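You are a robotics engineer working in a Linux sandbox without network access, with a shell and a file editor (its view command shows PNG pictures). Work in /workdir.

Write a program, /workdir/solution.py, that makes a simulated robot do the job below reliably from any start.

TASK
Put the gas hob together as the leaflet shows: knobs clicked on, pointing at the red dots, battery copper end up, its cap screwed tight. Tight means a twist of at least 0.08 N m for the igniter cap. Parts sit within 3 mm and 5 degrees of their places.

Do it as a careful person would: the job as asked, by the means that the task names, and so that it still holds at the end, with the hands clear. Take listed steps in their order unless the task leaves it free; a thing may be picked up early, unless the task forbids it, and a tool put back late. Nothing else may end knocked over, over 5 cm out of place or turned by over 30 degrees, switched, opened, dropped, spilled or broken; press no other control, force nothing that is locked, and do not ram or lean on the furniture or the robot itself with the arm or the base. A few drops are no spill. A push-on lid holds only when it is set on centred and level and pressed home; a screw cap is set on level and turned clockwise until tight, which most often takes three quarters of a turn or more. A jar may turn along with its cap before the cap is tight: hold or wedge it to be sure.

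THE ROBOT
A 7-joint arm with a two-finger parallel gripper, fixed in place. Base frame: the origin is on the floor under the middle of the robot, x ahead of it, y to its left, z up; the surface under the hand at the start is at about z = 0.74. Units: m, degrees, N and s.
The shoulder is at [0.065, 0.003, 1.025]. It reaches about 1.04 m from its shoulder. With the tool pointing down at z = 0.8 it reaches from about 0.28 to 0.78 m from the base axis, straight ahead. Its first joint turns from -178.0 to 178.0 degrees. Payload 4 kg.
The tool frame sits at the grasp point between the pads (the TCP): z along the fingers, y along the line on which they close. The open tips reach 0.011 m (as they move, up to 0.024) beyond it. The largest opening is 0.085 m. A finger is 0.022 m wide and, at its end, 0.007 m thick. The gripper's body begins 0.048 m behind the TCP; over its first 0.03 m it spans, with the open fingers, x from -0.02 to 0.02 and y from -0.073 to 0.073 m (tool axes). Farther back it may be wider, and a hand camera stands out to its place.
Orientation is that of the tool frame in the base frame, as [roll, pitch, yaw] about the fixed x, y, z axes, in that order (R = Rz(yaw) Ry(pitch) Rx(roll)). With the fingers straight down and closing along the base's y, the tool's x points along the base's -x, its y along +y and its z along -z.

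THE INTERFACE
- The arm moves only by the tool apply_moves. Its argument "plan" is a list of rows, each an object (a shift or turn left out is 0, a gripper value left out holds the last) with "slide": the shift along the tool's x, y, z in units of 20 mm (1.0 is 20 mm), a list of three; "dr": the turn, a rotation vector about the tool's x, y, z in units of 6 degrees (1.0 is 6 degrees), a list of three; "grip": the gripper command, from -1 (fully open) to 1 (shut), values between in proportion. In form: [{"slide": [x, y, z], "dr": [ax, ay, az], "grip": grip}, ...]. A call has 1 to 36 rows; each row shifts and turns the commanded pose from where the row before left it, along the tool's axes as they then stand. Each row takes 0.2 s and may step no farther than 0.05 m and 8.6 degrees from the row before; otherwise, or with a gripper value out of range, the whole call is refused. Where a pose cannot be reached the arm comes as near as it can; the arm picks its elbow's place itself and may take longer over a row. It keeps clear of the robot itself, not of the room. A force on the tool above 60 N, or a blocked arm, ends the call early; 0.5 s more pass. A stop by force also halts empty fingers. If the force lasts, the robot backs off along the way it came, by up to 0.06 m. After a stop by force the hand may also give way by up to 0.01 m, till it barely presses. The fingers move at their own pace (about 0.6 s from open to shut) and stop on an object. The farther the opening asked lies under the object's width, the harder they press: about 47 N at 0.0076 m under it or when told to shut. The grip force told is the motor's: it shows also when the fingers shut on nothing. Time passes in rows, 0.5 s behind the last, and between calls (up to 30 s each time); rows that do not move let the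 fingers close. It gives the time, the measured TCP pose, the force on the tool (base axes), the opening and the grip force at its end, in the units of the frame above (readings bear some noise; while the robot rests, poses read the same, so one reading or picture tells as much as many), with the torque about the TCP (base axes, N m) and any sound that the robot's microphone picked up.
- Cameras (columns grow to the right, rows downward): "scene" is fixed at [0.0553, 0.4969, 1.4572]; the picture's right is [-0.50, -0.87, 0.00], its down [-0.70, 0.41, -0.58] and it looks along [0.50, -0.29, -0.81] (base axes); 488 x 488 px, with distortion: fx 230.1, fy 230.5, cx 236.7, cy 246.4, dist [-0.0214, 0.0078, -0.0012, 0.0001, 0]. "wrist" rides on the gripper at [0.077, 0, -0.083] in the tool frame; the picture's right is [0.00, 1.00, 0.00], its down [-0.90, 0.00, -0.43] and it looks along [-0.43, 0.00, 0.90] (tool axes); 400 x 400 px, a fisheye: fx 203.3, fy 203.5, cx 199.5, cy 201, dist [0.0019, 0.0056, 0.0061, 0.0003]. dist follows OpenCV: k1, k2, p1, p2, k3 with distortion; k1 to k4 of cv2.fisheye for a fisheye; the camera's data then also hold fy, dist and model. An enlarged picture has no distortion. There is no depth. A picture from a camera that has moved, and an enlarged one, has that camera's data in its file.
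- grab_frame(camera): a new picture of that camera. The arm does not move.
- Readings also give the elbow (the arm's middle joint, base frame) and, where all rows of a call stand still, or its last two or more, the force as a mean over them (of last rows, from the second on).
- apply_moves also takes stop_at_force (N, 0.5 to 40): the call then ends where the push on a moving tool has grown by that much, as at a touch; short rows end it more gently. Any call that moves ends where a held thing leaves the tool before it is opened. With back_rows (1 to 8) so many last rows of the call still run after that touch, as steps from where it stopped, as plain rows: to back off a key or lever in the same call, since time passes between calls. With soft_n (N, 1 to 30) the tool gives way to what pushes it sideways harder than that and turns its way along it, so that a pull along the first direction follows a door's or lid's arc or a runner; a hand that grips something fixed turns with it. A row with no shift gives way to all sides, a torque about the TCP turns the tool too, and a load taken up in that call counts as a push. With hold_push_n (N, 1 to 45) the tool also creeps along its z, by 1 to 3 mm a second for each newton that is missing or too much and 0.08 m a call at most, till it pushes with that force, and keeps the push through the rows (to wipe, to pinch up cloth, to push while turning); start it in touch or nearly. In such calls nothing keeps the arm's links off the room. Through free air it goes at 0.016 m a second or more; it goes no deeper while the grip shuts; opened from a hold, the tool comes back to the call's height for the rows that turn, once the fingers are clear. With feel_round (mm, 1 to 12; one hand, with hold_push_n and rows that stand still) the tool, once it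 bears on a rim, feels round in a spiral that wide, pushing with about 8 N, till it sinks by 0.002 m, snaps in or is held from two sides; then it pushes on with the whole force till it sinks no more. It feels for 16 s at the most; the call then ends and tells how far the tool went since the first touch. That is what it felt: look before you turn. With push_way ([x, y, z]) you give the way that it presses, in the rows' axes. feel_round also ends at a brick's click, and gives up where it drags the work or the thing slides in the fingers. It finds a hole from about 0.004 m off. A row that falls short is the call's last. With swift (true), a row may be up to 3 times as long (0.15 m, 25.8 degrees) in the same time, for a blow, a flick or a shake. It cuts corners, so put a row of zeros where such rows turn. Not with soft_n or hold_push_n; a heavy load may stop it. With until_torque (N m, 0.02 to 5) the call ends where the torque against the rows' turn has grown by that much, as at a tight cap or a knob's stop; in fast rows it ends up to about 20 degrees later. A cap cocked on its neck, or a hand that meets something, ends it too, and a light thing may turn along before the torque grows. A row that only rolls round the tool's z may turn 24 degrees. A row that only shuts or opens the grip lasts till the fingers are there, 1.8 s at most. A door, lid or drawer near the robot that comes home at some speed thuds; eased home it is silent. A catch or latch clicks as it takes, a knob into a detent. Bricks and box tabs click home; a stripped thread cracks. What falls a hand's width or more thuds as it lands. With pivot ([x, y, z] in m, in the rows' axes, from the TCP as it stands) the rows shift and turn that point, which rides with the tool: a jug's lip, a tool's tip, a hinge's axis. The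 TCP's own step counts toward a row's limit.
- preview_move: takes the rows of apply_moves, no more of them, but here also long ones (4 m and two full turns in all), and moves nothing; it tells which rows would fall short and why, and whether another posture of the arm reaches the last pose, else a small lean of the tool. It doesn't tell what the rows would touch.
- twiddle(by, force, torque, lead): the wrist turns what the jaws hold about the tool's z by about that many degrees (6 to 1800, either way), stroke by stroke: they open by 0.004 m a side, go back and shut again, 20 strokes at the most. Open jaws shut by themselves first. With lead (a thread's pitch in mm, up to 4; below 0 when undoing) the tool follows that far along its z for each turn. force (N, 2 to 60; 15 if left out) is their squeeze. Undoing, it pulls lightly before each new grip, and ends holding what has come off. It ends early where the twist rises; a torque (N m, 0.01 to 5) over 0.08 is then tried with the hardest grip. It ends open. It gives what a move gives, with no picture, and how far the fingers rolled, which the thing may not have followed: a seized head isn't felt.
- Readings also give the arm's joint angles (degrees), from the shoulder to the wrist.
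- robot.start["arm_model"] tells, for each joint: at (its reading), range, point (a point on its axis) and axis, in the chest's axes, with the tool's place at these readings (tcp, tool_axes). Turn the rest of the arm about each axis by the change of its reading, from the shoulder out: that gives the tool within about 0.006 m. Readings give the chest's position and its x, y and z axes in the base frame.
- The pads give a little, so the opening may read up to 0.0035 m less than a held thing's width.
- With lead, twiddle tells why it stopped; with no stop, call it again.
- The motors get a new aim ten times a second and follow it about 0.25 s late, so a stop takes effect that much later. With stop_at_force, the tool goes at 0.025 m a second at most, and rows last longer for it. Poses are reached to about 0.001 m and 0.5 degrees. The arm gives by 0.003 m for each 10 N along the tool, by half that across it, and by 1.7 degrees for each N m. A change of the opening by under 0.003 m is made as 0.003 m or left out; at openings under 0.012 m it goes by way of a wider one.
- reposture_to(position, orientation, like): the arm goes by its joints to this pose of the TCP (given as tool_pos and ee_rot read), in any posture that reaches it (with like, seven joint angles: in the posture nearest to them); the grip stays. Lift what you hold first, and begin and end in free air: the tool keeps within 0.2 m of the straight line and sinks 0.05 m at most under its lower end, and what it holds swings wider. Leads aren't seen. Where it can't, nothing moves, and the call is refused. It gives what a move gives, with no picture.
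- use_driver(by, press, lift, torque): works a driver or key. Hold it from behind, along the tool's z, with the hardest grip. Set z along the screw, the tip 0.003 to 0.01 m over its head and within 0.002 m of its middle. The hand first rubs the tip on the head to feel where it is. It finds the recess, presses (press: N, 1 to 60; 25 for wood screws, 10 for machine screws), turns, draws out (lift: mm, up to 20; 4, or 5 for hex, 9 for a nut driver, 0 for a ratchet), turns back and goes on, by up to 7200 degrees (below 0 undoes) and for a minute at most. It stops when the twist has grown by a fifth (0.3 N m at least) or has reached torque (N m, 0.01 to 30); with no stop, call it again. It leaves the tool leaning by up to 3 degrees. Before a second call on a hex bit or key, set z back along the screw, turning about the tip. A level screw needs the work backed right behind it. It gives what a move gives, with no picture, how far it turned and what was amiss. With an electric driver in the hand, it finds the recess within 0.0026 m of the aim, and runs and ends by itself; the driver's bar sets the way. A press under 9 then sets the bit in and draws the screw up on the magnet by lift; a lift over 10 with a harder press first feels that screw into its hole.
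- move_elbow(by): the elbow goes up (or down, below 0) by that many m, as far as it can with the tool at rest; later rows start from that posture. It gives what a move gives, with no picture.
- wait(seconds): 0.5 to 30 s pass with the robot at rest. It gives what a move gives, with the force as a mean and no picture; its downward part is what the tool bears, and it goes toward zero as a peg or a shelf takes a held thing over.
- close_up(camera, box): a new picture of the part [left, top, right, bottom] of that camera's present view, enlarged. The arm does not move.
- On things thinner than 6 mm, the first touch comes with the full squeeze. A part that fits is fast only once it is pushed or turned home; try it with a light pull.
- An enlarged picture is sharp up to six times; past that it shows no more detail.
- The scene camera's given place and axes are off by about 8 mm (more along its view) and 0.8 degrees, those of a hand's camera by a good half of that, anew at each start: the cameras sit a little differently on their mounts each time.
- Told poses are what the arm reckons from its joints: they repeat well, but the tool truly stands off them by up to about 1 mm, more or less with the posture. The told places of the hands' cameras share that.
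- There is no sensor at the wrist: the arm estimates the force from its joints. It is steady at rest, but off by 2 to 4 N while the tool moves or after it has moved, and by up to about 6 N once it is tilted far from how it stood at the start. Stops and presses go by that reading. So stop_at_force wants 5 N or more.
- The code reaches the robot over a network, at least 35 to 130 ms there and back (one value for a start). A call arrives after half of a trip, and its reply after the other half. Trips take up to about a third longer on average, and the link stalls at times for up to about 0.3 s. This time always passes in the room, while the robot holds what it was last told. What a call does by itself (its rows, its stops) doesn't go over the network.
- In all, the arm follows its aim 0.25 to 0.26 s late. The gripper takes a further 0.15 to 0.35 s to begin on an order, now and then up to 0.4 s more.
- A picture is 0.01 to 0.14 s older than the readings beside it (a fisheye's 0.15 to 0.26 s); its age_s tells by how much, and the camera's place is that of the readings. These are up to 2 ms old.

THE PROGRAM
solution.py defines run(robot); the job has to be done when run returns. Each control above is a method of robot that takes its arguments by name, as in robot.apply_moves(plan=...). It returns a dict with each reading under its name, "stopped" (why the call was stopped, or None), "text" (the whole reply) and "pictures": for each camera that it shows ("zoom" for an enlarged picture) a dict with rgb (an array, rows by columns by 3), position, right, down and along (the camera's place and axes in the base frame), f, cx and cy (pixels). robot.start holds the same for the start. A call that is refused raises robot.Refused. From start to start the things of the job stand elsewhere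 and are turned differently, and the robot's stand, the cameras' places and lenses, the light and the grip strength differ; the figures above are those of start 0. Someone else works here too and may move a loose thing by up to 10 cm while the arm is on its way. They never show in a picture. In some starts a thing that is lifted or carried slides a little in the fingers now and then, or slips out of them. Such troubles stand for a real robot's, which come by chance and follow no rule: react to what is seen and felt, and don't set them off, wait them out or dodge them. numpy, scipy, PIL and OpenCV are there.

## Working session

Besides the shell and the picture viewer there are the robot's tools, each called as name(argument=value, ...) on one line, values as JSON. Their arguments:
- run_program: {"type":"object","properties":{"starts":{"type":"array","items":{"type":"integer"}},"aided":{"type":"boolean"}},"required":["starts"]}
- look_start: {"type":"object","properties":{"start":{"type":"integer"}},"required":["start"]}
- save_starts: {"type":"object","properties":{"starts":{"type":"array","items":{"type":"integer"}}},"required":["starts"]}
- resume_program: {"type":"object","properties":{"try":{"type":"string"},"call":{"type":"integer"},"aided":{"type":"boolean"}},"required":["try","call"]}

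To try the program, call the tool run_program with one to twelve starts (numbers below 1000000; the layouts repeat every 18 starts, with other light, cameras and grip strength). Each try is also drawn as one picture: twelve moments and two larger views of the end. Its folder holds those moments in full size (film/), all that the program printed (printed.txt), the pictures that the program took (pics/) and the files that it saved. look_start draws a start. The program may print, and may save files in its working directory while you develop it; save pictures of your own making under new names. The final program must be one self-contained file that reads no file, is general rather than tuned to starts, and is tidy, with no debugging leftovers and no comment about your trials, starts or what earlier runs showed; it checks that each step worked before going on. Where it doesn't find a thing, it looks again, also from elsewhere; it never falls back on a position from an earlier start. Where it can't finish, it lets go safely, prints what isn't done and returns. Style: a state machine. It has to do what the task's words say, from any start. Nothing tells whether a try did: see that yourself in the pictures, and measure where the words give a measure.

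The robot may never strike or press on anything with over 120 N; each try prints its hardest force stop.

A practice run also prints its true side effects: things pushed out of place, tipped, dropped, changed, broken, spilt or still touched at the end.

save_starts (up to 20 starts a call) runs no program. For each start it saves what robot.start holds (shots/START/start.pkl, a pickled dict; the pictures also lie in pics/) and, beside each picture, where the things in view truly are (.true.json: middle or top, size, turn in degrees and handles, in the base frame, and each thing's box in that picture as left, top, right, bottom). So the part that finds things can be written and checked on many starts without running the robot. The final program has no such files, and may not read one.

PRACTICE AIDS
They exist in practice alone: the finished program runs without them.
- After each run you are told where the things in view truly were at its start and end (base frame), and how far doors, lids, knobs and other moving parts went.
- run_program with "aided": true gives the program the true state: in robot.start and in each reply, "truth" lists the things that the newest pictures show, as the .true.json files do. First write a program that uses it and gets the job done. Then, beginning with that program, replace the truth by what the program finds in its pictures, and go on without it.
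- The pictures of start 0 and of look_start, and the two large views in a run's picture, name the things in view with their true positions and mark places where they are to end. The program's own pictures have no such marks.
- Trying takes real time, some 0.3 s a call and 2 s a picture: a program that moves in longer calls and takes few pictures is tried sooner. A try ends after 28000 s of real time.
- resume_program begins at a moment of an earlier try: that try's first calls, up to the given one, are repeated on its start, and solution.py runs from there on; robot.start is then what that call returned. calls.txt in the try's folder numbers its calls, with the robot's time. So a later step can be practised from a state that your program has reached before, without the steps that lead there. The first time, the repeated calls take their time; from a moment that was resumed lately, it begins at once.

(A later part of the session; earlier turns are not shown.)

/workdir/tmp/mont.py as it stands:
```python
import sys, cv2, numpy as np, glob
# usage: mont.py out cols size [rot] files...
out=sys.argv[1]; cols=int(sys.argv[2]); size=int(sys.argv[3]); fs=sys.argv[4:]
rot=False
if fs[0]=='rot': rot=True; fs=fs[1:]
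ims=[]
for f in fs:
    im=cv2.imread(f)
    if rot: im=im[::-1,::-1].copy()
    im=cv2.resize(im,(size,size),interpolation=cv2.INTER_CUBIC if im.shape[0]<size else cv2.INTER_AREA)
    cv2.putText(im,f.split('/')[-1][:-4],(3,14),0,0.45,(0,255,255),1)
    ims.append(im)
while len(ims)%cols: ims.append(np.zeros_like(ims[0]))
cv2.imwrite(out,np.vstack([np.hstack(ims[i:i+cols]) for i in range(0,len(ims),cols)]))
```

View /workdir/runs/045_start111/film.png

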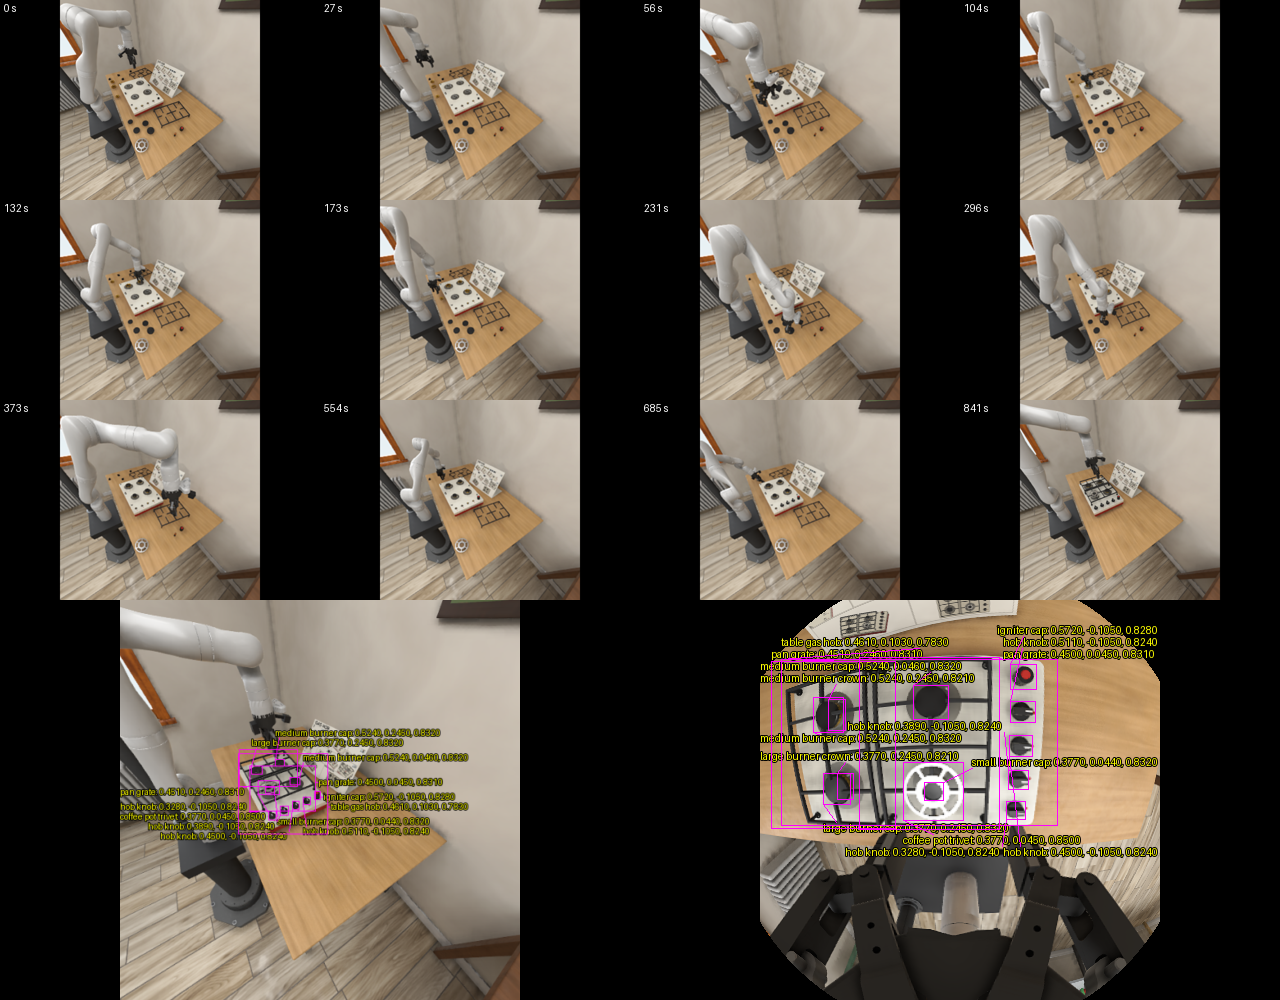

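run_program(starts=[112,113,114,115,116,117])

```text
start 112: the program ran to its end; ended at 787 s after 305 calls; force stops 0; side effects: none; picture: runs/046_start112/film.png
truly, at the start (base frame, m): large burner crown middle [0.223, 0.271, 0.749], turned 92.0 degrees; large burner cap middle [0.366, -0.446, 0.747], turned -94.0 degrees; medium burner crown middle [0.224, 0.386, 0.749], turned 15.0 degrees; medium burner cap middle [0.295, -0.335, 0.747], turned -25.0 degrees; small burner crown middle [0.589, 0.533, 0.749], turned -157.0 degrees; small burner cap middle [0.231, -0.222, 0.747], turned 147.0 degrees; medium burner crown middle [0.372, 0.338, 0.749], turned -106.0 degrees; medium burner cap middle [0.263, -0.436, 0.747], turned 132.0 degrees; pan grate middle [0.572, 0.372, 0.761], turned -88.0 degrees; pan grate middle [0.588, -0.394, 0.761], turned -95.0 degrees; coffee pot trivet middle [0.27, -0.608, 0.746], turned 62.0 degrees; igniter battery middle [0.418, -0.546, 0.765], turned 170.0 degrees; hob knob middle [0.294, 0.515, 0.751], turned 70.0 degrees; hob knob middle [0.342, 0.417, 0.751], turned -128.0 degrees; hob knob middle [0.351, 0.508, 0.751], turned -2.0 degrees; hob knob middle [0.382, 0.635, 0.751], turned -104.0 degrees
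truly, at the end (base frame, m): large burner crown middle [0.377, 0.145, 0.821], turned 77.0 degrees; large burner cap middle [0.378, 0.145, 0.832], turned -5.0 degrees; medium burner cap middle [0.522, 0.146, 0.832], turned 50.0 degrees; small burner crown middle [0.377, -0.055, 0.821], turned 143.0 degrees; small burner cap middle [0.378, -0.055, 0.832], turned 147.0 degrees; medium burner cap middle [0.524, -0.055, 0.832], turned -169.0 degrees; pan grate middle [0.45, 0.146, 0.831], turned -90.0 degrees; pan grate middle [0.451, -0.055, 0.831], turned -90.0 degrees; coffee pot trivet middle [0.378, -0.055, 0.85], turned 91.0 degrees; hob knob middle [0.389, -0.205, 0.824], turned -90.0 degrees; hob knob middle [0.511, -0.205, 0.824], turned -90.0 degrees; hob knob middle [0.45, -0.205, 0.824], turned -90.0 degrees; hob knob middle [0.328, -0.205, 0.824], turned -90.0 degrees; igniter cap middle [0.572, -0.205, 0.828], turned 162.0 degrees; table gas hob middle [0.461, 0.003, 0.783], turned -90.0 degrees
The medium crown has slipped out of the fingers.
The hob is put together.

start 113: the program ran to its end; ended at 1142 s after 421 calls; force stops 0; side effects: none; picture: runs/046_start113/film.png
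truly, at the start (base frame, m): large burner crown middle [0.371, 0.39, 0.749], turned 176.0 degrees; large burner cap middle [0.404, -0.385, 0.747], turned -133.0 degrees; medium burner crown middle [0.286, 0.345, 0.749], turned 54.0 degrees; medium burner cap middle [0.405, -0.263, 0.747], turned -110.0 degrees; small burner crown middle [0.291, 0.251, 0.749], turned 19.0 degrees; small burner cap middle [0.301, -0.296, 0.747], turned -29.0 degrees; medium burner crown middle [0.28, 0.102, 0.749], turned 120.0 degrees; medium burner cap middle [0.304, -0.38, 0.747], turned 111.0 degrees; pan grate middle [0.613, 0.463, 0.761], turned -80.0 degrees; pan grate middle [0.637, -0.367, 0.761], turned -90.0 degrees; coffee pot trivet middle [0.344, -0.539, 0.746], turned 118.0 degrees; igniter battery middle [0.5, -0.515, 0.765], turned -106.0 degrees; hob knob middle [0.318, 0.496, 0.751], turned 8.0 degrees; hob knob middle [0.333, 0.555, 0.751], turned 43.0 degrees; hob knob middle [0.419, 0.647, 0.751], turned -134.0 degrees; igniter cap middle [0.583, -0.518, 0.757], turned 141.0 degrees
truly, at the end (base frame, m): 
The trivet has slipped out of the fingers.
Not done: trivet

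start 114: the program ran to its end; ended at 832 s after 306 calls; force stops 0; side effects: none; picture: runs/046_start114/film.png
truly, at the start (base frame, m): large burner crown middle [0.358, 0.338, 0.749], turned 4.0 degrees; large burner cap middle [0.445, -0.41, 0.747], turned -90.0 degrees; medium burner crown middle [0.333, 0.237, 0.749], turned -133.0 degrees; medium burner cap middle [0.451, -0.312, 0.747], turned -84.0 degrees; small burner crown middle [0.54, 0.339, 0.749], turned -167.0 degrees; small burner cap middle [0.342, -0.214, 0.747], turned -78.0 degrees; medium burner crown middle [0.419, 0.633, 0.749], turned -125.0 degrees; medium burner cap middle [0.355, -0.416, 0.747], turned -60.0 degrees; pan grate middle [0.806, 0.377, 0.761], turned -87.0 degrees; pan grate middle [0.644, -0.419, 0.761], turned -92.0 degrees; coffee pot trivet middle [0.371, -0.611, 0.746], turned 104.0 degrees; igniter battery middle [0.544, -0.664, 0.765], turned -6.0 degrees; hob knob middle [0.357, 0.504, 0.751], turned -16.0 degrees; hob knob middle [0.345, 0.446, 0.751], turned 178.0 degrees; hob knob middle [0.43, 0.559, 0.751], turned 8.0 degrees; hob knob middle [0.596, 0.498, 0.751], turned -144.0 degrees
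truly, at the end (base frame, m): large burner crown middle [0.477, 0.145, 0.821], turned -26.0 degrees; large burner cap middle [0.477, 0.145, 0.832], turned -45.0 degrees; medium burner crown middle [0.623, 0.144, 0.821], turned 177.0 degrees; medium burner cap middle [0.624, 0.144, 0.832], turned -10.0 degrees; small burner crown middle [0.477, -0.055, 0.821], turned 164.0 degrees; small burner cap middle [0.477, -0.054, 0.832], turned -63.0 degrees; medium burner cap middle [0.622, -0.054, 0.832], turned 0.0 degrees; pan grate middle [0.551, 0.145, 0.831], turned -90.0 degrees; pan grate middle [0.551, -0.055, 0.831], turned -90.0 degrees; coffee pot trivet middle [0.478, -0.055, 0.85], turned 149.0 degrees; hob knob middle [0.489, -0.205, 0.824], turned -90.0 degrees; hob knob middle [0.611, -0.205, 0.824], turned -90.0 degrees; hob knob middle [0.428, -0.205, 0.824], turned -90.0 degrees; hob knob middle [0.55, -0.205, 0.824], turned -90.0 degrees; igniter cap middle [0.672, -0.205, 0.828], turned 156.0 degrees; table gas hob middle [0.561, 0.003, 0.783], turned -90.0 degrees
The hob is put together.

start 115: the program ran to its end; ended at 911 s after 330 calls; force stops 0; side effects: none; picture: runs/046_start115/film.png
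truly, at the start (base frame, m): large burner crown middle [0.438, 0.412, 0.749], turned -52.0 degrees; large burner cap middle [0.414, -0.517, 0.747], turned -86.0 degrees; medium burner crown middle [0.339, 0.468, 0.749], turned -11.0 degrees; medium burner cap middle [0.407, -0.43, 0.747], turned -97.0 degrees; small burner crown middle [0.225, 0.075, 0.749], turned 76.0 degrees; small burner cap middle [0.242, -0.367, 0.747], turned -91.0 degrees; medium burner crown middle [0.327, 0.241, 0.749], turned 163.0 degrees; medium burner cap middle [0.278, -0.457, 0.747], turned -162.0 degrees; pan grate middle [0.65, 0.366, 0.761], turned 166.0 degrees; pan grate middle [0.641, -0.487, 0.761], turned -83.0 degrees; coffee pot trivet middle [0.335, -0.69, 0.746], turned 87.0 degrees; igniter battery middle [0.322, -0.544, 0.765], turned -104.0 degrees; hob knob middle [0.27, 0.352, 0.751], turned -102.0 degrees; hob knob middle [0.407, 0.21, 0.751], turned -70.0 degrees; hob knob middle [0.393, 0.539, 0.751], turned 58.0 degrees; hob knob middle [0.414, 0.302, 0.751], turned 154.0 degrees
truly, at the end (base frame, m): large burner crown middle [0.378, 0.045, 0.821], turned -86.0 degrees; large burner cap middle [0.379, 0.045, 0.832], turned 6.0 degrees; medium burner crown middle [0.524, -0.155, 0.821], turned -87.0 degrees; medium burner cap middle [0.523, 0.045, 0.832], turned -52.0 degrees; small burner cap middle [0.377, -0.154, 0.832], turned -16.0 degrees; medium burner cap middle [0.523, -0.155, 0.832], turned -117.0 degrees; pan grate middle [0.451, 0.045, 0.831], turned 90.0 degrees; pan grate middle [0.45, -0.156, 0.831], turned -90.0 degrees; coffee pot trivet middle [0.378, -0.155, 0.85], turned 150.0 degrees; hob knob middle [0.389, -0.305, 0.824], turned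 -90.0 degrees; hob knob middle [0.511, -0.305, 0.824], turned -89.0 degrees; hob knob middle [0.328, -0.305, 0.824], turned -90.0 degrees; hob knob middle [0.45, -0.305, 0.824], turned -90.0 degrees; igniter cap middle [0.572, -0.305, 0.828], turned 61.0 degrees; table gas hob middle [0.461, -0.097, 0.783], turned -90.0 degrees
The large crown has slipped out of the fingers.
The hob is put together.

start 116: the program ran to its end; ended at 1124 s after 387 calls; force stops 0; side effects: none; picture: runs/046_start116/film.png
truly, at the start (base frame, m): large burner crown middle [0.284, 0.141, 0.749], turned 29.0 degrees; large burner cap middle [0.418, -0.356, 0.747], turned -167.0 degrees; medium burner crown middle [0.369, 0.428, 0.749], turned -97.0 degrees; medium burner cap middle [0.372, -0.267, 0.747], turned -167.0 degrees; small burner crown middle [0.277, 0.303, 0.749], turned 5.0 degrees; small burner cap middle [0.273, -0.252, 0.747], turned 61.0 degrees; medium burner crown middle [0.448, 0.473, 0.749], turned 2.0 degrees; medium burner cap middle [0.296, -0.406, 0.747], turned -98.0 degrees; pan grate middle [0.701, 0.517, 0.761], turned -9.0 degrees; pan grate middle [0.637, -0.349, 0.761], turned -94.0 degrees; coffee pot trivet middle [0.31, -0.518, 0.746], turned -103.0 degrees; igniter battery middle [0.51, -0.521, 0.765], turned 45.0 degrees; hob knob middle [0.3, 0.67, 0.751], turned -90.0 degrees; hob knob middle [0.343, 0.584, 0.751], turned 168.0 degrees; hob knob middle [0.477, 0.59, 0.751], turned 93.0 degrees; hob knob middle [0.424, 0.686, 0.751], turned 70.0 degrees
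truly, at the end (base frame, m): large burner crown middle [0.428, 0.195, 0.821], turned 28.0 degrees; large burner cap middle [0.428, 0.195, 0.832], turned -89.0 degrees; medium burner crown middle [0.572, 0.195, 0.821], turned -142.0 degrees; medium burner cap middle [0.573, 0.195, 0.832], turned -92.0 degrees; small burner crown middle [0.427, -0.005, 0.821], turned -26.0 degrees; small burner cap middle [0.427, -0.005, 0.832], turned 105.0 degrees; medium burner cap middle [0.574, -0.005, 0.832], turned -38.0 degrees; pan grate middle [0.501, 0.195, 0.831], turned -90.0 degrees; pan grate middle [0.5, -0.005, 0.831], turned -90.0 degrees; coffee pot trivet middle [0.427, -0.005, 0.85], turned -89.0 degrees; hob knob middle [0.439, -0.155, 0.824], turned -89.0 degrees; hob knob middle [0.5, -0.155, 0.824], turned -89.0 degrees; hob knob middle [0.561, -0.155, 0.824], turned -90.0 degrees; hob knob middle [0.378, -0.155, 0.824], turned -91.0 degrees; igniter cap middle [0.622, -0.155, 0.828], turned -78.0 degrees; table gas hob middle [0.511, 0.053, 0.783], turned -90.0 degrees
The medium crown has slipped out of the fingers.
The knob has slipped out of the fingers.
The hob is put together.

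start 117: the program ran to its end; ended at 792 s after 301 calls; force stops 0; side effects: none; picture: runs/046_start117/film.png
truly, at the start (base frame, m): large burner crown middle [0.33, 0.255, 0.749], turned -43.0 degrees; large burner cap middle [0.444, -0.457, 0.747], turned -92.0 degrees; medium burner crown middle [0.427, 0.582, 0.749], turned -166.0 degrees; medium burner cap middle [0.452, -0.349, 0.747], turned -95.0 degrees; small burner crown middle [0.403, 0.501, 0.749], turned 81.0 degrees; small burner cap middle [0.326, -0.287, 0.747], turned -100.0 degrees; medium burner crown middle [0.437, 0.259, 0.749], turned -35.0 degrees; medium burner cap middle [0.355, -0.447, 0.747], turned -113.0 degrees; pan grate middle [0.684, 0.325, 0.761], turned -89.0 degrees; pan grate middle [0.68, -0.455, 0.761], turned -71.0 degrees; coffee pot trivet middle [0.41, -0.585, 0.746], turned 3.0 degrees; igniter battery middle [0.539, -0.655, 0.765], turned 130.0 degrees; hob knob middle [0.388, 0.421, 0.751], turned -165.0 degrees; hob knob middle [0.485, 0.449, 0.751], turned -130.0 degrees; hob knob middle [0.536, 0.582, 0.751], turned 5.0 degrees; hob knob middle [0.498, 0.521, 0.751], turned 125.0 degrees
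truly, at the end (base frame, m): large burner crown middle [0.477, 0.096, 0.821], turned -73.0 degrees; large burner cap middle [0.476, 0.095, 0.832], turned -31.0 degrees; medium burner crown middle [0.624, -0.105, 0.821], turned 119.0 degrees; medium burner cap middle [0.622, 0.095, 0.832], turned -4.0 degrees; small burner crown middle [0.477, -0.105, 0.821], turned 6.0 degrees; small burner cap middle [0.477, -0.105, 0.832], turned -85.0 degrees; medium burner crown middle [0.623, 0.095, 0.821], turned -81.0 degrees; medium burner cap middle [0.624, -0.105, 0.832], turned -68.0 degrees; pan grate middle [0.551, 0.096, 0.831], turned -90.0 degrees; pan grate middle [0.55, -0.104, 0.831], turned -90.0 degrees; coffee pot trivet middle [0.477, -0.105, 0.85], turned 29.0 degrees; hob knob middle [0.611, -0.255, 0.824], turned -90.0 degrees; hob knob middle [0.55, -0.255, 0.824], turned -90.0 degrees; hob knob middle [0.428, -0.255, 0.824], turned -90.0 degrees; hob knob middle [0.489, -0.255, 0.824], turned -90.0 degrees; igniter cap middle [0.672, -0.255, 0.828], turned -51.0 degrees
The hob is put together.
```

```bash
cd /workdir; ls runs/046_start113 runs/046_start113/film; ls runs/046_start113/pics | wc -l; sed -n '285,425p' runs/046_start113/calls.txt | cut -c1-110
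```

```text
runs/046_start113:
calls.txt
film
film.png
pics
printed.txt
solution.py

runs/046_start113/film:
00_0s.png
01_37s.png
02_66s.png
03_113s.png
04_180s.png
05_257s.png
06_321s.png
07_456s.png
08_652s.png
09_875s.png
10_982s.png
11_1142s.png
276
285 797.0 s apply_moves
286 799.9 s apply_moves
287 800.0 s close_up
288 804.0 s apply_moves
289 805.6 s apply_moves
290 807.3 s apply_moves
291 807.4 s close_up
292 812.2 s apply_moves
293 814.2 s reposture_to
294 814.2 s close_up
295 818.6 s apply_moves
296 818.7 s close_up
297 822.1 s apply_moves
298 823.6 s apply_moves
299 830.6 s apply_moves
300 834.6 s apply_moves
301 834.7 s close_up
302 839.5 s apply_moves
303 841.0 s apply_moves
304 842.8 s apply_moves
305 842.8 s close_up
306 847.9 s apply_moves
307 847.9 s close_up
308 851.1 s apply_moves
309 851.1 s close_up
310 855.2 s apply_moves
311 857.1 s apply_moves
312 859.1 s apply_moves
313 861.3 s apply_moves
314 862.6 s apply_moves
315 864.0 s apply_moves
316 866.2 s apply_moves
317 866.2 s close_up
318 871.0 s apply_moves
319 871.1 s close_up
320 875.3 s apply_moves
321 875.4 s close_up
322 889.7 s apply_moves
323 889.7 s close_up
324 894.0 s apply_moves
325 894.0 s close_up
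326 905.5 s apply_moves
327 905.6 s close_up
328 906.8 s apply_moves
329 909.0 s apply_moves
330 911.3 s apply_moves
331 911.4 s close_up
332 916.2 s apply_moves
333 916.2 s close_up
334 920.5 s apply_moves
335 920.5 s close_up
336 932.3 s apply_moves
337 932.3 s close_up
338 933.5 s apply_moves
339 935.7 s apply_moves
340 937.9 s apply_moves
341 938.0 s close_up
342 941.3 s apply_moves
343 942.9 s reposture_to
344 942.9 s close_up
345 947.1 s apply_moves
346 947.3 s close_up
347 958.3 s apply_moves
348 958.4 s close_up
349 959.6 s apply_moves
350 961.8 s apply_moves
351 963.7 s apply_moves
352 963.8 s close_up
353 967.5 s apply_moves
354 967.6 s close_up
355 971.8 s apply_moves
356 971.9 s close_up
357 982.5 s apply_moves
358 982.5 s close_up
359 983.8 s apply_moves
360 985.9 s apply_moves
361 988.1 s apply_moves
362 988.2 s close_up
363 993.0 s apply_moves
364 993.1 s close_up
365 997.3 s apply_moves
366 997.3 s close_up
367 1008.8 s apply_moves
368 1008.8 s close_up
369 1010.1 s apply_moves
370 1012.2 s apply_moves
371 1014.4 s apply_moves
372 1014.5 s close_up
373 1017.9 s apply_moves
374 1018.0 s close_up
375 1022.2 s apply_moves
376 1022.3 s close_up
377 1033.5 s apply_moves
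378 1033.6 s close_up
379 1034.8 s apply_moves
380 1037.0 s apply_moves
381 1039.0 s apply_moves
382 1039.0 s close_up
383 1042.5 s apply_moves
384 1042.6 s close_up
385 1046.8 s apply_moves
386 1046.8 s close_up
387 1057.8 s apply_moves
388 1057.8 s close_up
389 1059.1 s apply_moves
390 1061.2 s apply_moves
391 1063.4 s apply_moves
392 1063.5 s close_up
393 1068.2 s apply_moves
394 1068.3 s close_up
395 1072.5 s apply_moves
396 1072.5 s close_up
397 1084.2 s apply_moves
398 1084.2 s close_up
399 1085.4 s apply_moves
400 1087.6 s apply_moves
401 1089.8 s apply_moves
402 1089.8 s close_up
403 1093.8 s apply_moves
404 1093.8 s close_up
405 1098.0 s apply_moves
406 1098.1 s close_up
407 1109.9 s apply_moves
408 1109.9 s close_up
409 1111.2 s apply_moves
410 1113.3 s apply_moves
411 1115.5 s apply_moves
412 1115.6 s close_up
413 1118.9 s apply_moves
414 1119.0 s close_up
415 1123.2 s apply_moves
416 1123.2 s close_up
417 1135.1 s apply_moves
418 1135.1 s close_up
419 1136.4 s apply_moves
420 1138.5 s apply_moves
421 1141.9 s apply_moves
```

View /workdir/runs/046_start113/film.png

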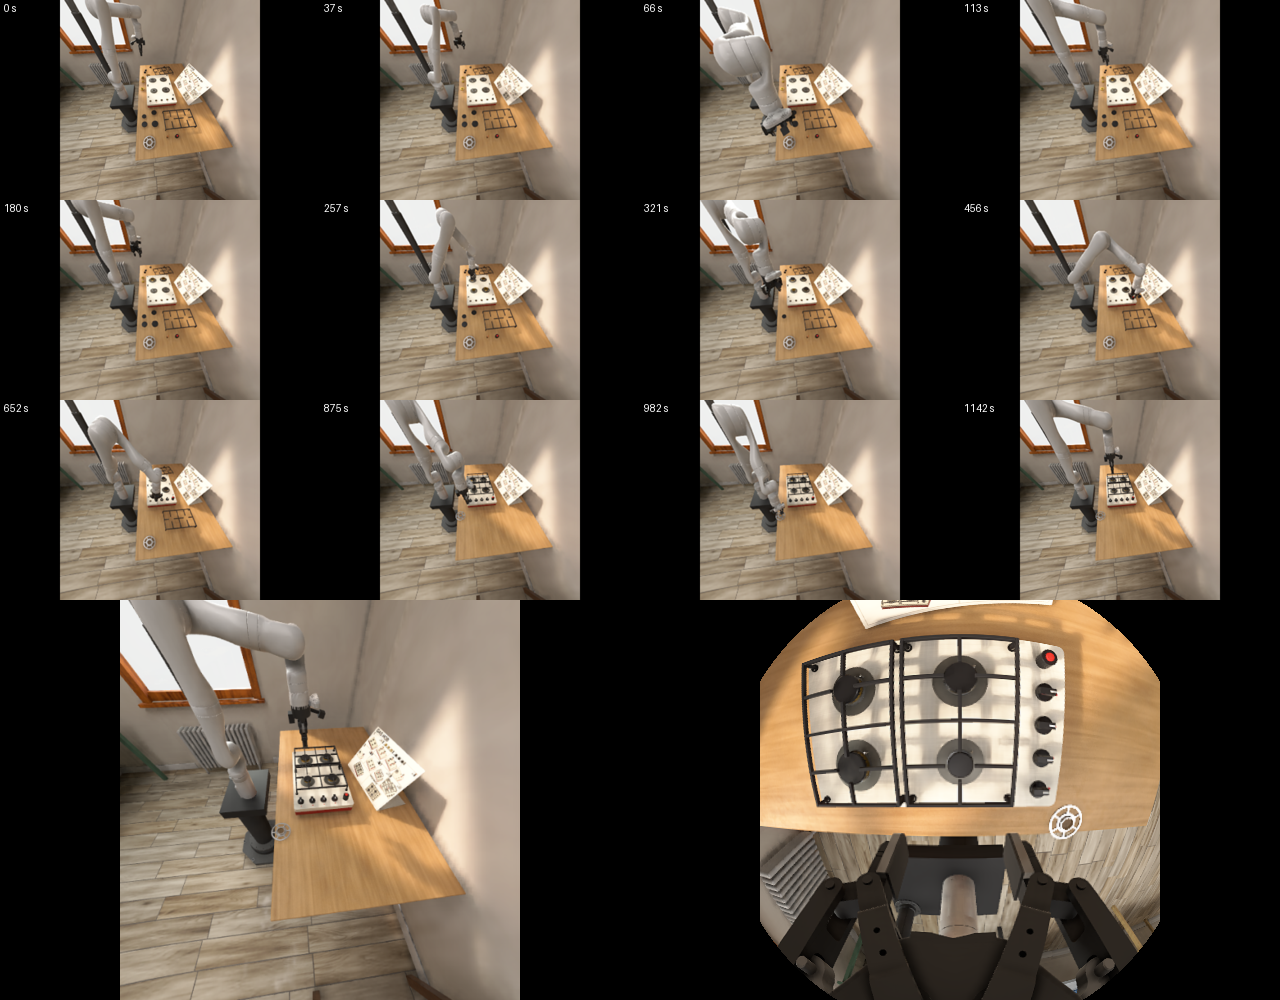

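```bash
cd /workdir && ls runs/046_start113/pics | grep zoom.png | sort -n | tail -45 | tr '\n' ' '; python tmp/mont.py tmp/m.png 4 380 $(ls runs/046_start113/pics/*zoom.png | sort -V | tail -41 | head -12)
```

```text
353_zoom.png 355_zoom.png 357_zoom.png 365_zoom.png 367_zoom.png 370_zoom.png 372_zoom.png 374_zoom.png 376_zoom.png 380_zoom.png 382_zoom.png 384_zoom.png 387_zoom.png 391_zoom.png 394_zoom.png 396_zoom.png 398_zoom.png 402_zoom.png 404_zoom.png 406_zoom.png 409_zoom.png 413_zoom.png 415_zoom.png 417_zoom.png 419_zoom.png 423_zoom.png 425_zoom.png 427_zoom.png 429_zoom.png 434_zoom.png 436_zoom.png 438_zoom.png 440_zoom.png 444_zoom.png 446_zoom.png 448_zoom.png 450_zoom.png 455_zoom.png 457_zoom.png 459_zoom.png 461_zoom.png 465_zoom.png 467_zoom.png 469_zoom.png 471_zoom.png 
```

View /workdir/tmp/m.png

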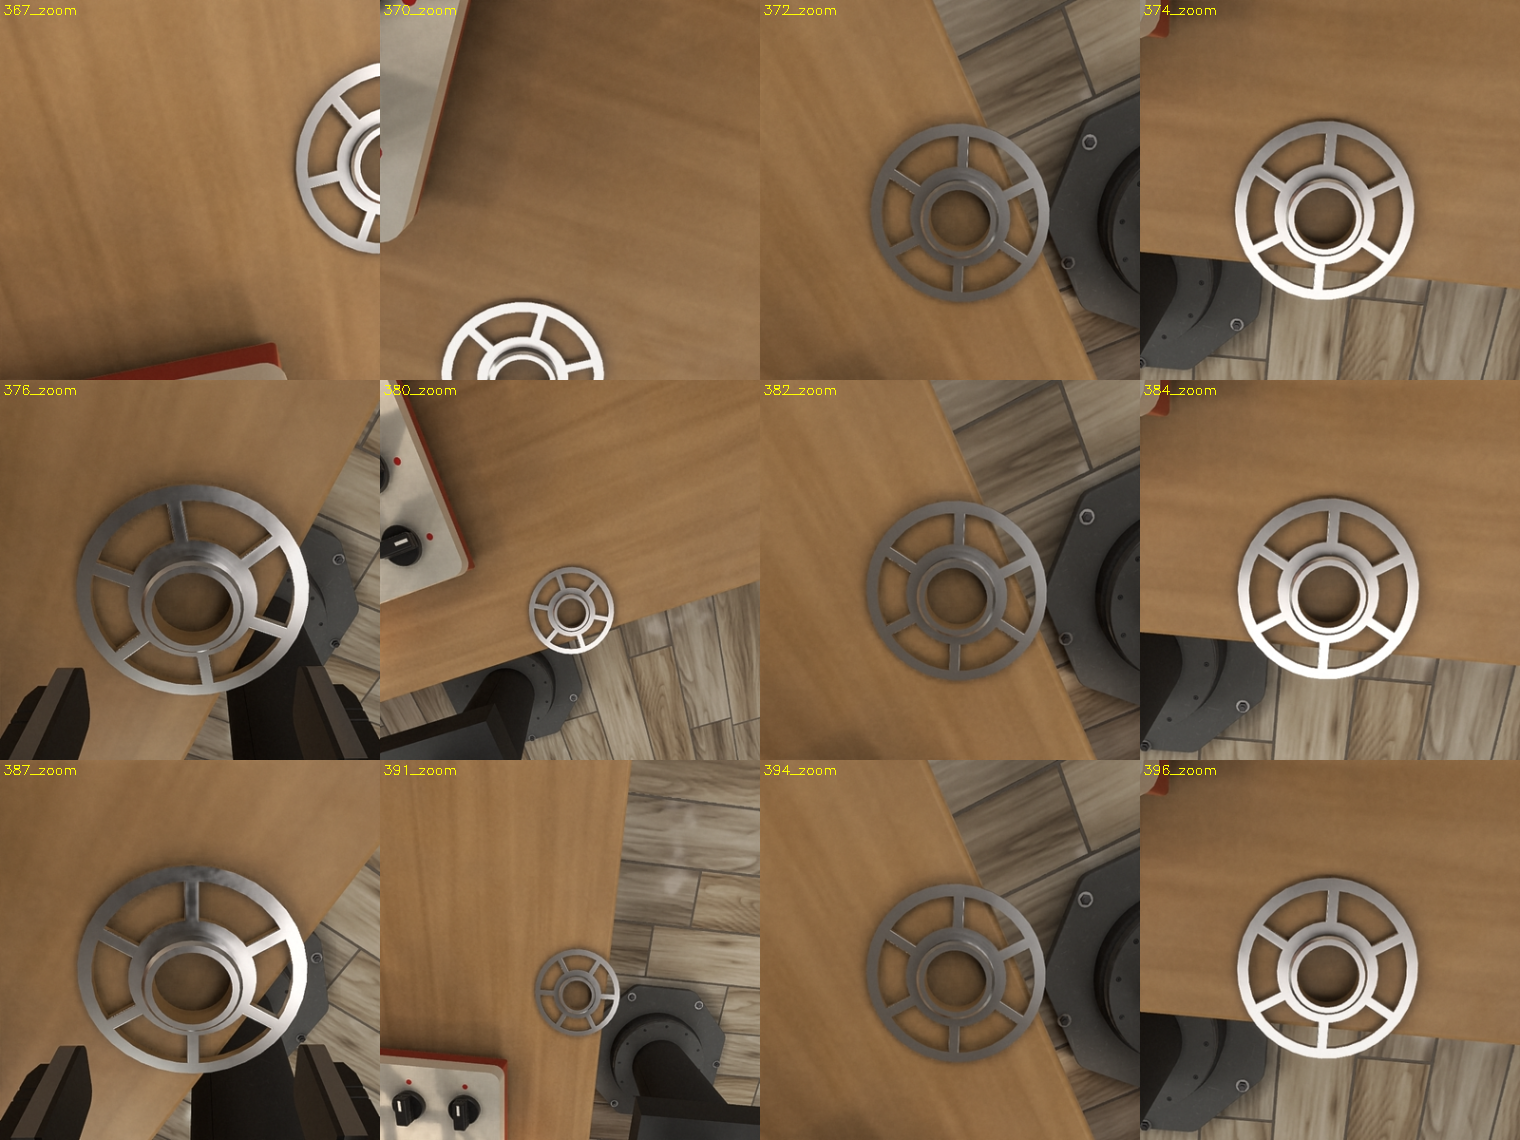

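```bash
cd /workdir; cat tmp/res.py; cat src/b_shapes.py; sed -n '/^class Eye/,$p' src/d_vision.py
```

```text
# usage: res.py RUN(027_10) nfitted STATE [stop_after_n_fitted] [extra code] -> builds solution.py that resumes
import sys,glob,re,ast,os,numpy as np
run=glob.glob('/workdir/runs/'+sys.argv[1].replace('_','_start'))[0]; c=np.load(run+'/cal.npz'); n=int(sys.argv[2]); stop=int(sys.argv[4]) if len(sys.argv)>4 else 99
line=[l for l in open(run+'/log.txt') if 'survey -> ' in l][0]
loose=re.findall(r"\('([a-z ]+)', [\d.]+, ([-\d.]+), ([-\d.]+), ([-\d.]+), ([\d.]+)\)",line)
open('/workdir/tmp/res_gen.py','w').write(f'''
def run(robot):
    global _LOG
    _LOG = r = Logged(robot)
    a = Assembly.__new__(Assembly); a.robot = r; a.arm = Arm(r); a.arm.asked_opening = a.arm.opening
    a.eye = Eye.__new__(Eye); a.eye.robot, a.eye.arm = r, a.arm
    a.eye.lens = dict(f=203.3, cx=199.5, cy=201, rgb=np.zeros((400, 1))); a.eye.mount = np.array({c['mount'].tolist()}); hob = np.array({c['hob'].tolist()})
    np.savez('cal.npz', hob=hob, mount=a.eye.mount)
    a.scene = sc = Scene(hob); a.visits = Counter(); a.part = a.move = a.goal = None; a.fitting = a.holding = a.fast = False
    for s in STEPS[:{n}]: sc.add_fitted(Part(s.kind, s.seat(hob)))
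    here = a.arm.pose
    a.arm.set_opening(0.085); a.arm.rise(max(0.95 - here[2, 3], 0))
    for x, y in SURVEY_TILES: a.look_for_parts(sc.on_table(x, y), 0.2)
    a.arm.travel(at_height(here, 0.95))
    {sys.argv[5] if len(sys.argv)>5 else 'pass'}
    state = State.{sys.argv[3]}
    while state is not State.DONE:
        a.visits[state] += 1
        if a.visits[state] > PATIENCE.get(state, np.inf) or len(sc.fitted) >= {stop}: state = State.FINISH
        state = getattr(a, state.value)()
''')
os.system('/workdir/build.sh tmp/res_gen.py')
# ---------------------------------------------------------------- shapes

RING = np.array([about("z", angle)[0] for angle in range(0, 360, 20)])


def disc(radius, z0, z1, x=0, y=0, bore=None):
    """An upright cylinder, or a ring if it has a bore (millimetres)."""
    return (x, y, (z0 + z1) / 2, 0, 0, (z1 - z0) / 2, radius, radius - bore if bore else 1e6, 0)


def circle(radius, z, x=0, y=0):
    return disc(radius, z, z, x, y)


def block(x0, x1, y0, y1, z0, z1, yaw=0):
    """A box (millimetres), turned by yaw about the body's z."""
    x, y, _ = about("z", yaw) @ [(x0 + x1) / 2, (y0 + y1) / 2, 0]
    return (x, y, (z0 + z1) / 2, abs(x1 - x0) / 2, abs(y1 - y0) / 2, (z1 - z0) / 2, 0, 1e6, yaw)


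class Body:
    """A rigid shape made of discs and blocks, with points along its level edges."""

    def __init__(self, prisms, marks=None, spacing=2.0, plain=False, sides=None):
        """The marks, where given, are the prisms whose edges show in pictures. Of a plain body only
        the outline shows. The sides are those of a disc so tall that they show as lines.
        """
        table = np.array(prisms, float)
        self.middle, self.half = table[:, 0:3] * MM, table[:, 3:6] * MM
        self.radius, self.wall = table[:, 6] * MM, table[:, 7] * MM
        self.cos, self.sin = np.cos(np.radians(table[:, 8])), np.sin(np.radians(table[:, 8]))
        outlines = [self._outline(prism, spacing) for prism in marks or prisms]
        outlines += [self._sides(sides, spacing)] if sides else []
        self.edges, self.tangents, self.normals = (np.concatenate(part) for part in zip(*outlines))
        self.plain, self.frame = plain, None
        self.height = (self.middle[:, 2] + self.half[:, 2]).max()
        self.span = (np.hypot(*self.middle[:, :2].T) + np.hypot(*self.half[:, :2].T)
                     + self.radius).max()

    @staticmethod
    def _outline(prism, spacing):
        x, y, z, half_x, half_y, half_z, radius, wall, yaw = prism
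        points, tangents = [], []
        for r in [r for r in (radius, radius - wall) if r > 0]:
            count = max(16, int(2 * np.pi * r / spacing))
            for angle in np.arange(count) * 2 * np.pi / count:
                points.append((r * np.cos(angle), r * np.sin(angle), 0))
                tangents.append((-np.sin(angle), np.cos(angle), 0))
        if not radius:
            corners = np.array([(1, 1, 0), (-1, 1, 0), (-1, -1, 0), (1, -1, 0)]) * (half_x, half_y, 0)
            for a, b in zip(corners, np.roll(corners, 1, axis=0)):
                length = np.linalg.norm(b - a)
                count = max(2, int(length / spacing))
                points += [a + (b - a) * (i + 0.5) / count for i in range(count)]
                tangents += [(b - a) / length] * count
        levels = sorted({z - half_z, z + half_z})
        points = [transform(upright(x, y, level, yaw), points) for level in levels]
        tangents = np.tile(tangents @ about("z", yaw).T, (len(levels), 1))
        return np.concatenate(points) * MM, tangents, np.zeros_like(tangents)

    @staticmethod
    def _sides(prism, spacing):
        z, half_z, radius = prism[2], prism[5], prism[6]
        levels = np.arange(z - half_z + spacing, z + half_z, spacing)
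        points = np.array([point + (0, 0, level) for level in levels for point in radius * RING])
        return points * MM, np.tile((0, 0, 1.0), (len(points), 1)), np.tile(RING, (len(levels), 1))

    def resting(self, rotation, middle):
        """The pose in which the body, so turned, rests on z = 0 with a point of it over the origin."""
        x, y, _ = rotation @ middle
        return pose((-x, -y, -(self.edges @ rotation[2]).min()), rotation)

    def laid(self, frame):
        """The same shape, lying in that pose."""
        body = copy(self)
        body.frame, body.edges = frame, transform(frame, self.edges)
        body.tangents, body.normals = self.tangents @ frame[:3, :3].T, self.normals @ frame[:3, :3].T
        body.height, body.span = body.edges[:, 2].max(), np.hypot(*body.edges[:, :2].T).max()
        return body

    def distance(self, points):
        """How far the points (in the body's frame) lie outside of it; below zero inside."""
        if self.frame is not None:
            points = transform(inverse(self.frame), points)
        offset = points[..., None, :] - self.middle
        dx = np.abs(offset[..., 0] * self.cos + offset[..., 1] * self.sin) - self.half[:, 0]
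        dy = np.abs(offset[..., 1] * self.cos - offset[..., 0] * self.sin) - self.half[:, 1]
        side = (np.hypot(np.maximum(dx, 0), np.maximum(dy, 0))
                + np.minimum(np.maximum(dx, dy), 0) - self.radius)
        side = np.maximum(side, -side - self.wall)
        up = np.abs(offset[..., 2]) - self.half[:, 2]
        return (np.hypot(np.maximum(side, 0), np.maximum(up, 0))
                + np.minimum(np.maximum(side, up), 0)).min(axis=-1)


Placed = namedtuple("Placed", "body pose")


def distance_to(things, points):
    """The distance of each point (base frame) to the nearest of the things."""
    nearest = np.full(points.shape[:-1], 1.0)
    for thing in things:
        local = transform(inverse(thing.pose), points)
        near = np.linalg.norm(local, axis=-1) < thing.body.span + thing.body.height + 0.04
        nearest[near] = np.minimum(nearest[near], thing.body.distance(local[near]))
    return nearest


# The hob's frame: the middle of its top plate, x to the back, y away from the knobs.
BURNERS = (("large", -73, 145), ("medium", 73, 145), ("medium", 73, -55), ("small", -73, -55))
CROWN_RADIUS = {"large": 30, "medium": 26, "small": 21}
SPINDLES = tuple((x, -205) for x in (61, 0, -61, -122))
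TUBE = (122, -205)
GRATE_MIDDLES = ((0, 145), (0, -55))
FEET = tuple(product((-141, 141), (-91, 91)))


def hob_body():
    prisms, marks = [block(-160, 160, -250, 250, -70, 0), disc(10.4, 0, 12, *TUBE, bore=7.6)], []
    for size, x, y in BURNERS:
        r = CROWN_RADIUS[size]
        pin = (r + 7) / np.sqrt(2)
        prisms += [disc(r + 2, 0, 10, x, y, bore=r - 7.3), disc(2.5, 0, 19, x + pin, y - pin)]
        marks += [circle(r + 22, 0.3, x, y), circle(r + 2, 10, x, y)]
    for x, y in SPINDLES:
        prisms += [disc(3, 0, 13, x, y), disc(12.1, 0, 1, x, y)]
        marks += [circle(12.1, 1, x, y), circle(2.85, 0.2, x, y - 26.1)]
    cups = [disc(7.5, 0, 5, x + dx, y + dy, bore=4.7) for (x, y), (dx, dy) in product(GRATE_MIDDLES, FEET)]
    return Body(prisms + cups, [*marks, *cups, disc(10.4, 0, 12, *TUBE)], 2.5)


def grate_body():
    bars = [block(-143.5, 143.5, y - 3, y + 3, 34, 42) for y in (-90.5, 90.5)]
    bars += [block(x - 3, x + 3, -88, 88, 34, 42) for x in (-140.5, 0, 140.5)]
    for side in (-1, 1):
        bars += [block(x - 3, x + 3, side * 23, side * 88, 34, 42) for x in (-73, 73)]
        bars += [block(side * a, side * b, -3, 3, 34, 42) for a, b in ((3, 50), (96, 138))]
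    return Body(bars + [disc(3.5, 0, 34, x, y) for x, y in FEET], spacing=5.0, plain=True)


def trivet_body():
    plate = [disc(50, 7, 12, bore=43.9), disc(28, 7, 12, bore=16.8)]
    plate += [block(28, 44, -2.5, 2.5, 7, 12, yaw) for yaw in range(0, 360, 60)]
    return Body([*plate, disc(22, 0, 7, bore=16.8)], [*plate, circle(22, 0)], 2.5)


def crown_body(r):
    bore = r - 11.65
    return Body([disc(r, 12, 19, bore=r - 6.6), disc(r, 8, 12, bore=bore), disc(r - 8, 0, 8, bore=bore)],
                [disc(r, 8.3, 19), circle(r - 5.6, 19), circle(r - 6.6, 18), disc(bore, 0, 12), circle(r - 8, 0)])


def cap_body(r):
    return Body([disc(r, 6, 12.7), disc(r - 1.6, 6, 14), disc(r - 9, 0, 6)],
                [disc(r, 7.3, 12.7), circle(r - 1.6, 14), circle(r - 9, 0)], 1.5)


def battery_body():
    return Body([disc(7, 0.3, 35.8), disc(7, 35.8, 48.4), circle(2.8, 50.2)],
                spacing=1.0, sides=disc(7, 1, 48))


def igniter_cap_body():
    return Body([disc(15, 0.5, 29.3), disc(8.1, 30, 33)], spacing=1.5, sides=disc(15, 1, 29))


def knob_body():
    return Body([disc(17, 0.2, 6.6), block(-15.7, 15.7, -6, 6, 7, 22.7), block(3, 15, -1.3, 1.3, 23, 23),
                 circle(4, 0)], spacing=1.0)


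def tip_reach(opening):
    """How far the fingertips reach beyond the TCP: they swing on 57 mm links."""
    return np.sqrt(0.05715 ** 2 - (opening / 2 - 0.0064) ** 2) - 0.0333


@lru_cache(maxsize=None)
def hand_body(opening_mm):
    """The gripper with its cameras and the wrist, in the tool frame."""
    gap, tip = opening_mm / 2, tip_reach(opening_mm * MM) / MM
    prisms = [block(-37, 37, -50, 50, -140, -78), block(-55, -37, -20, 20, -120, -80),
              block(30, 90, -47, 47, -170, -135), disc(46, -350, -140)]
    for side in (-1, 1):
        for half_x, inner, outer, back, front in (
                (11, gap, gap + 7, tip - 12, tip), (11, gap, gap + 11, tip - 24, tip - 12),
                (11, gap, gap + 16, tip - 38, tip - 24), (14, gap, gap + 26, tip - 46, tip - 38),
                (19, 0.7 * gap, gap + 29, -48, tip - 44), (20, 0.3 * gap, 55 + 0.43 * gap, -78, -48)):
            prisms.append(block(-half_x, half_x, side * inner, side * outer, back, front))
    return Body(prisms + [block(60, 90, -16, 16, -120, -86)], spacing=6.0)


HOB = hob_body()
class Eye:
    """The hand's camera."""

    def __init__(self, robot, arm):
        self.robot, self.arm = robot, arm
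        self.lens = robot.start["pictures"]["wrist"]
        axes = np.column_stack([self.lens[axis] for axis in ("right", "down", "along")])
        self.mount = inverse(arm.pose) @ pose(self.lens["position"], Rotation.from_matrix(axes).as_matrix())

    def look(self, *spots):
        """An enlarged picture that takes in the spots, each a point and a level radius round it."""
        camera = self.arm.pose @ self.mount
        local = transform(inverse(camera), np.concatenate([point + radius * RING for point, radius in spots]))
        aside = np.maximum(np.hypot(*local[:, :2].T), 1e-9)
        pixels = (self.lens["f"] * local[:, :2] * (np.arctan2(aside, local[:, 2]) / aside)[:, None]
                  + (self.lens["cx"], self.lens["cy"]))
        size = len(self.lens["rgb"])
        low, high = pixels.min(axis=0).clip(0, size), pixels.max(axis=0).clip(0, size)
        half = max((high - low).max() / 2, size / 12)
        middle = ((low + high) / 2).clip(half, size - half)
        reply = self.robot.close_up(camera="wrist", box=[int(v) for v in (*middle - half, *middle + half)])
        hand = Placed(hand_body(round(self.arm.opening / MM)), self.arm.pose)
        return View(reply["pictures"]["zoom"], camera, hand)
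```

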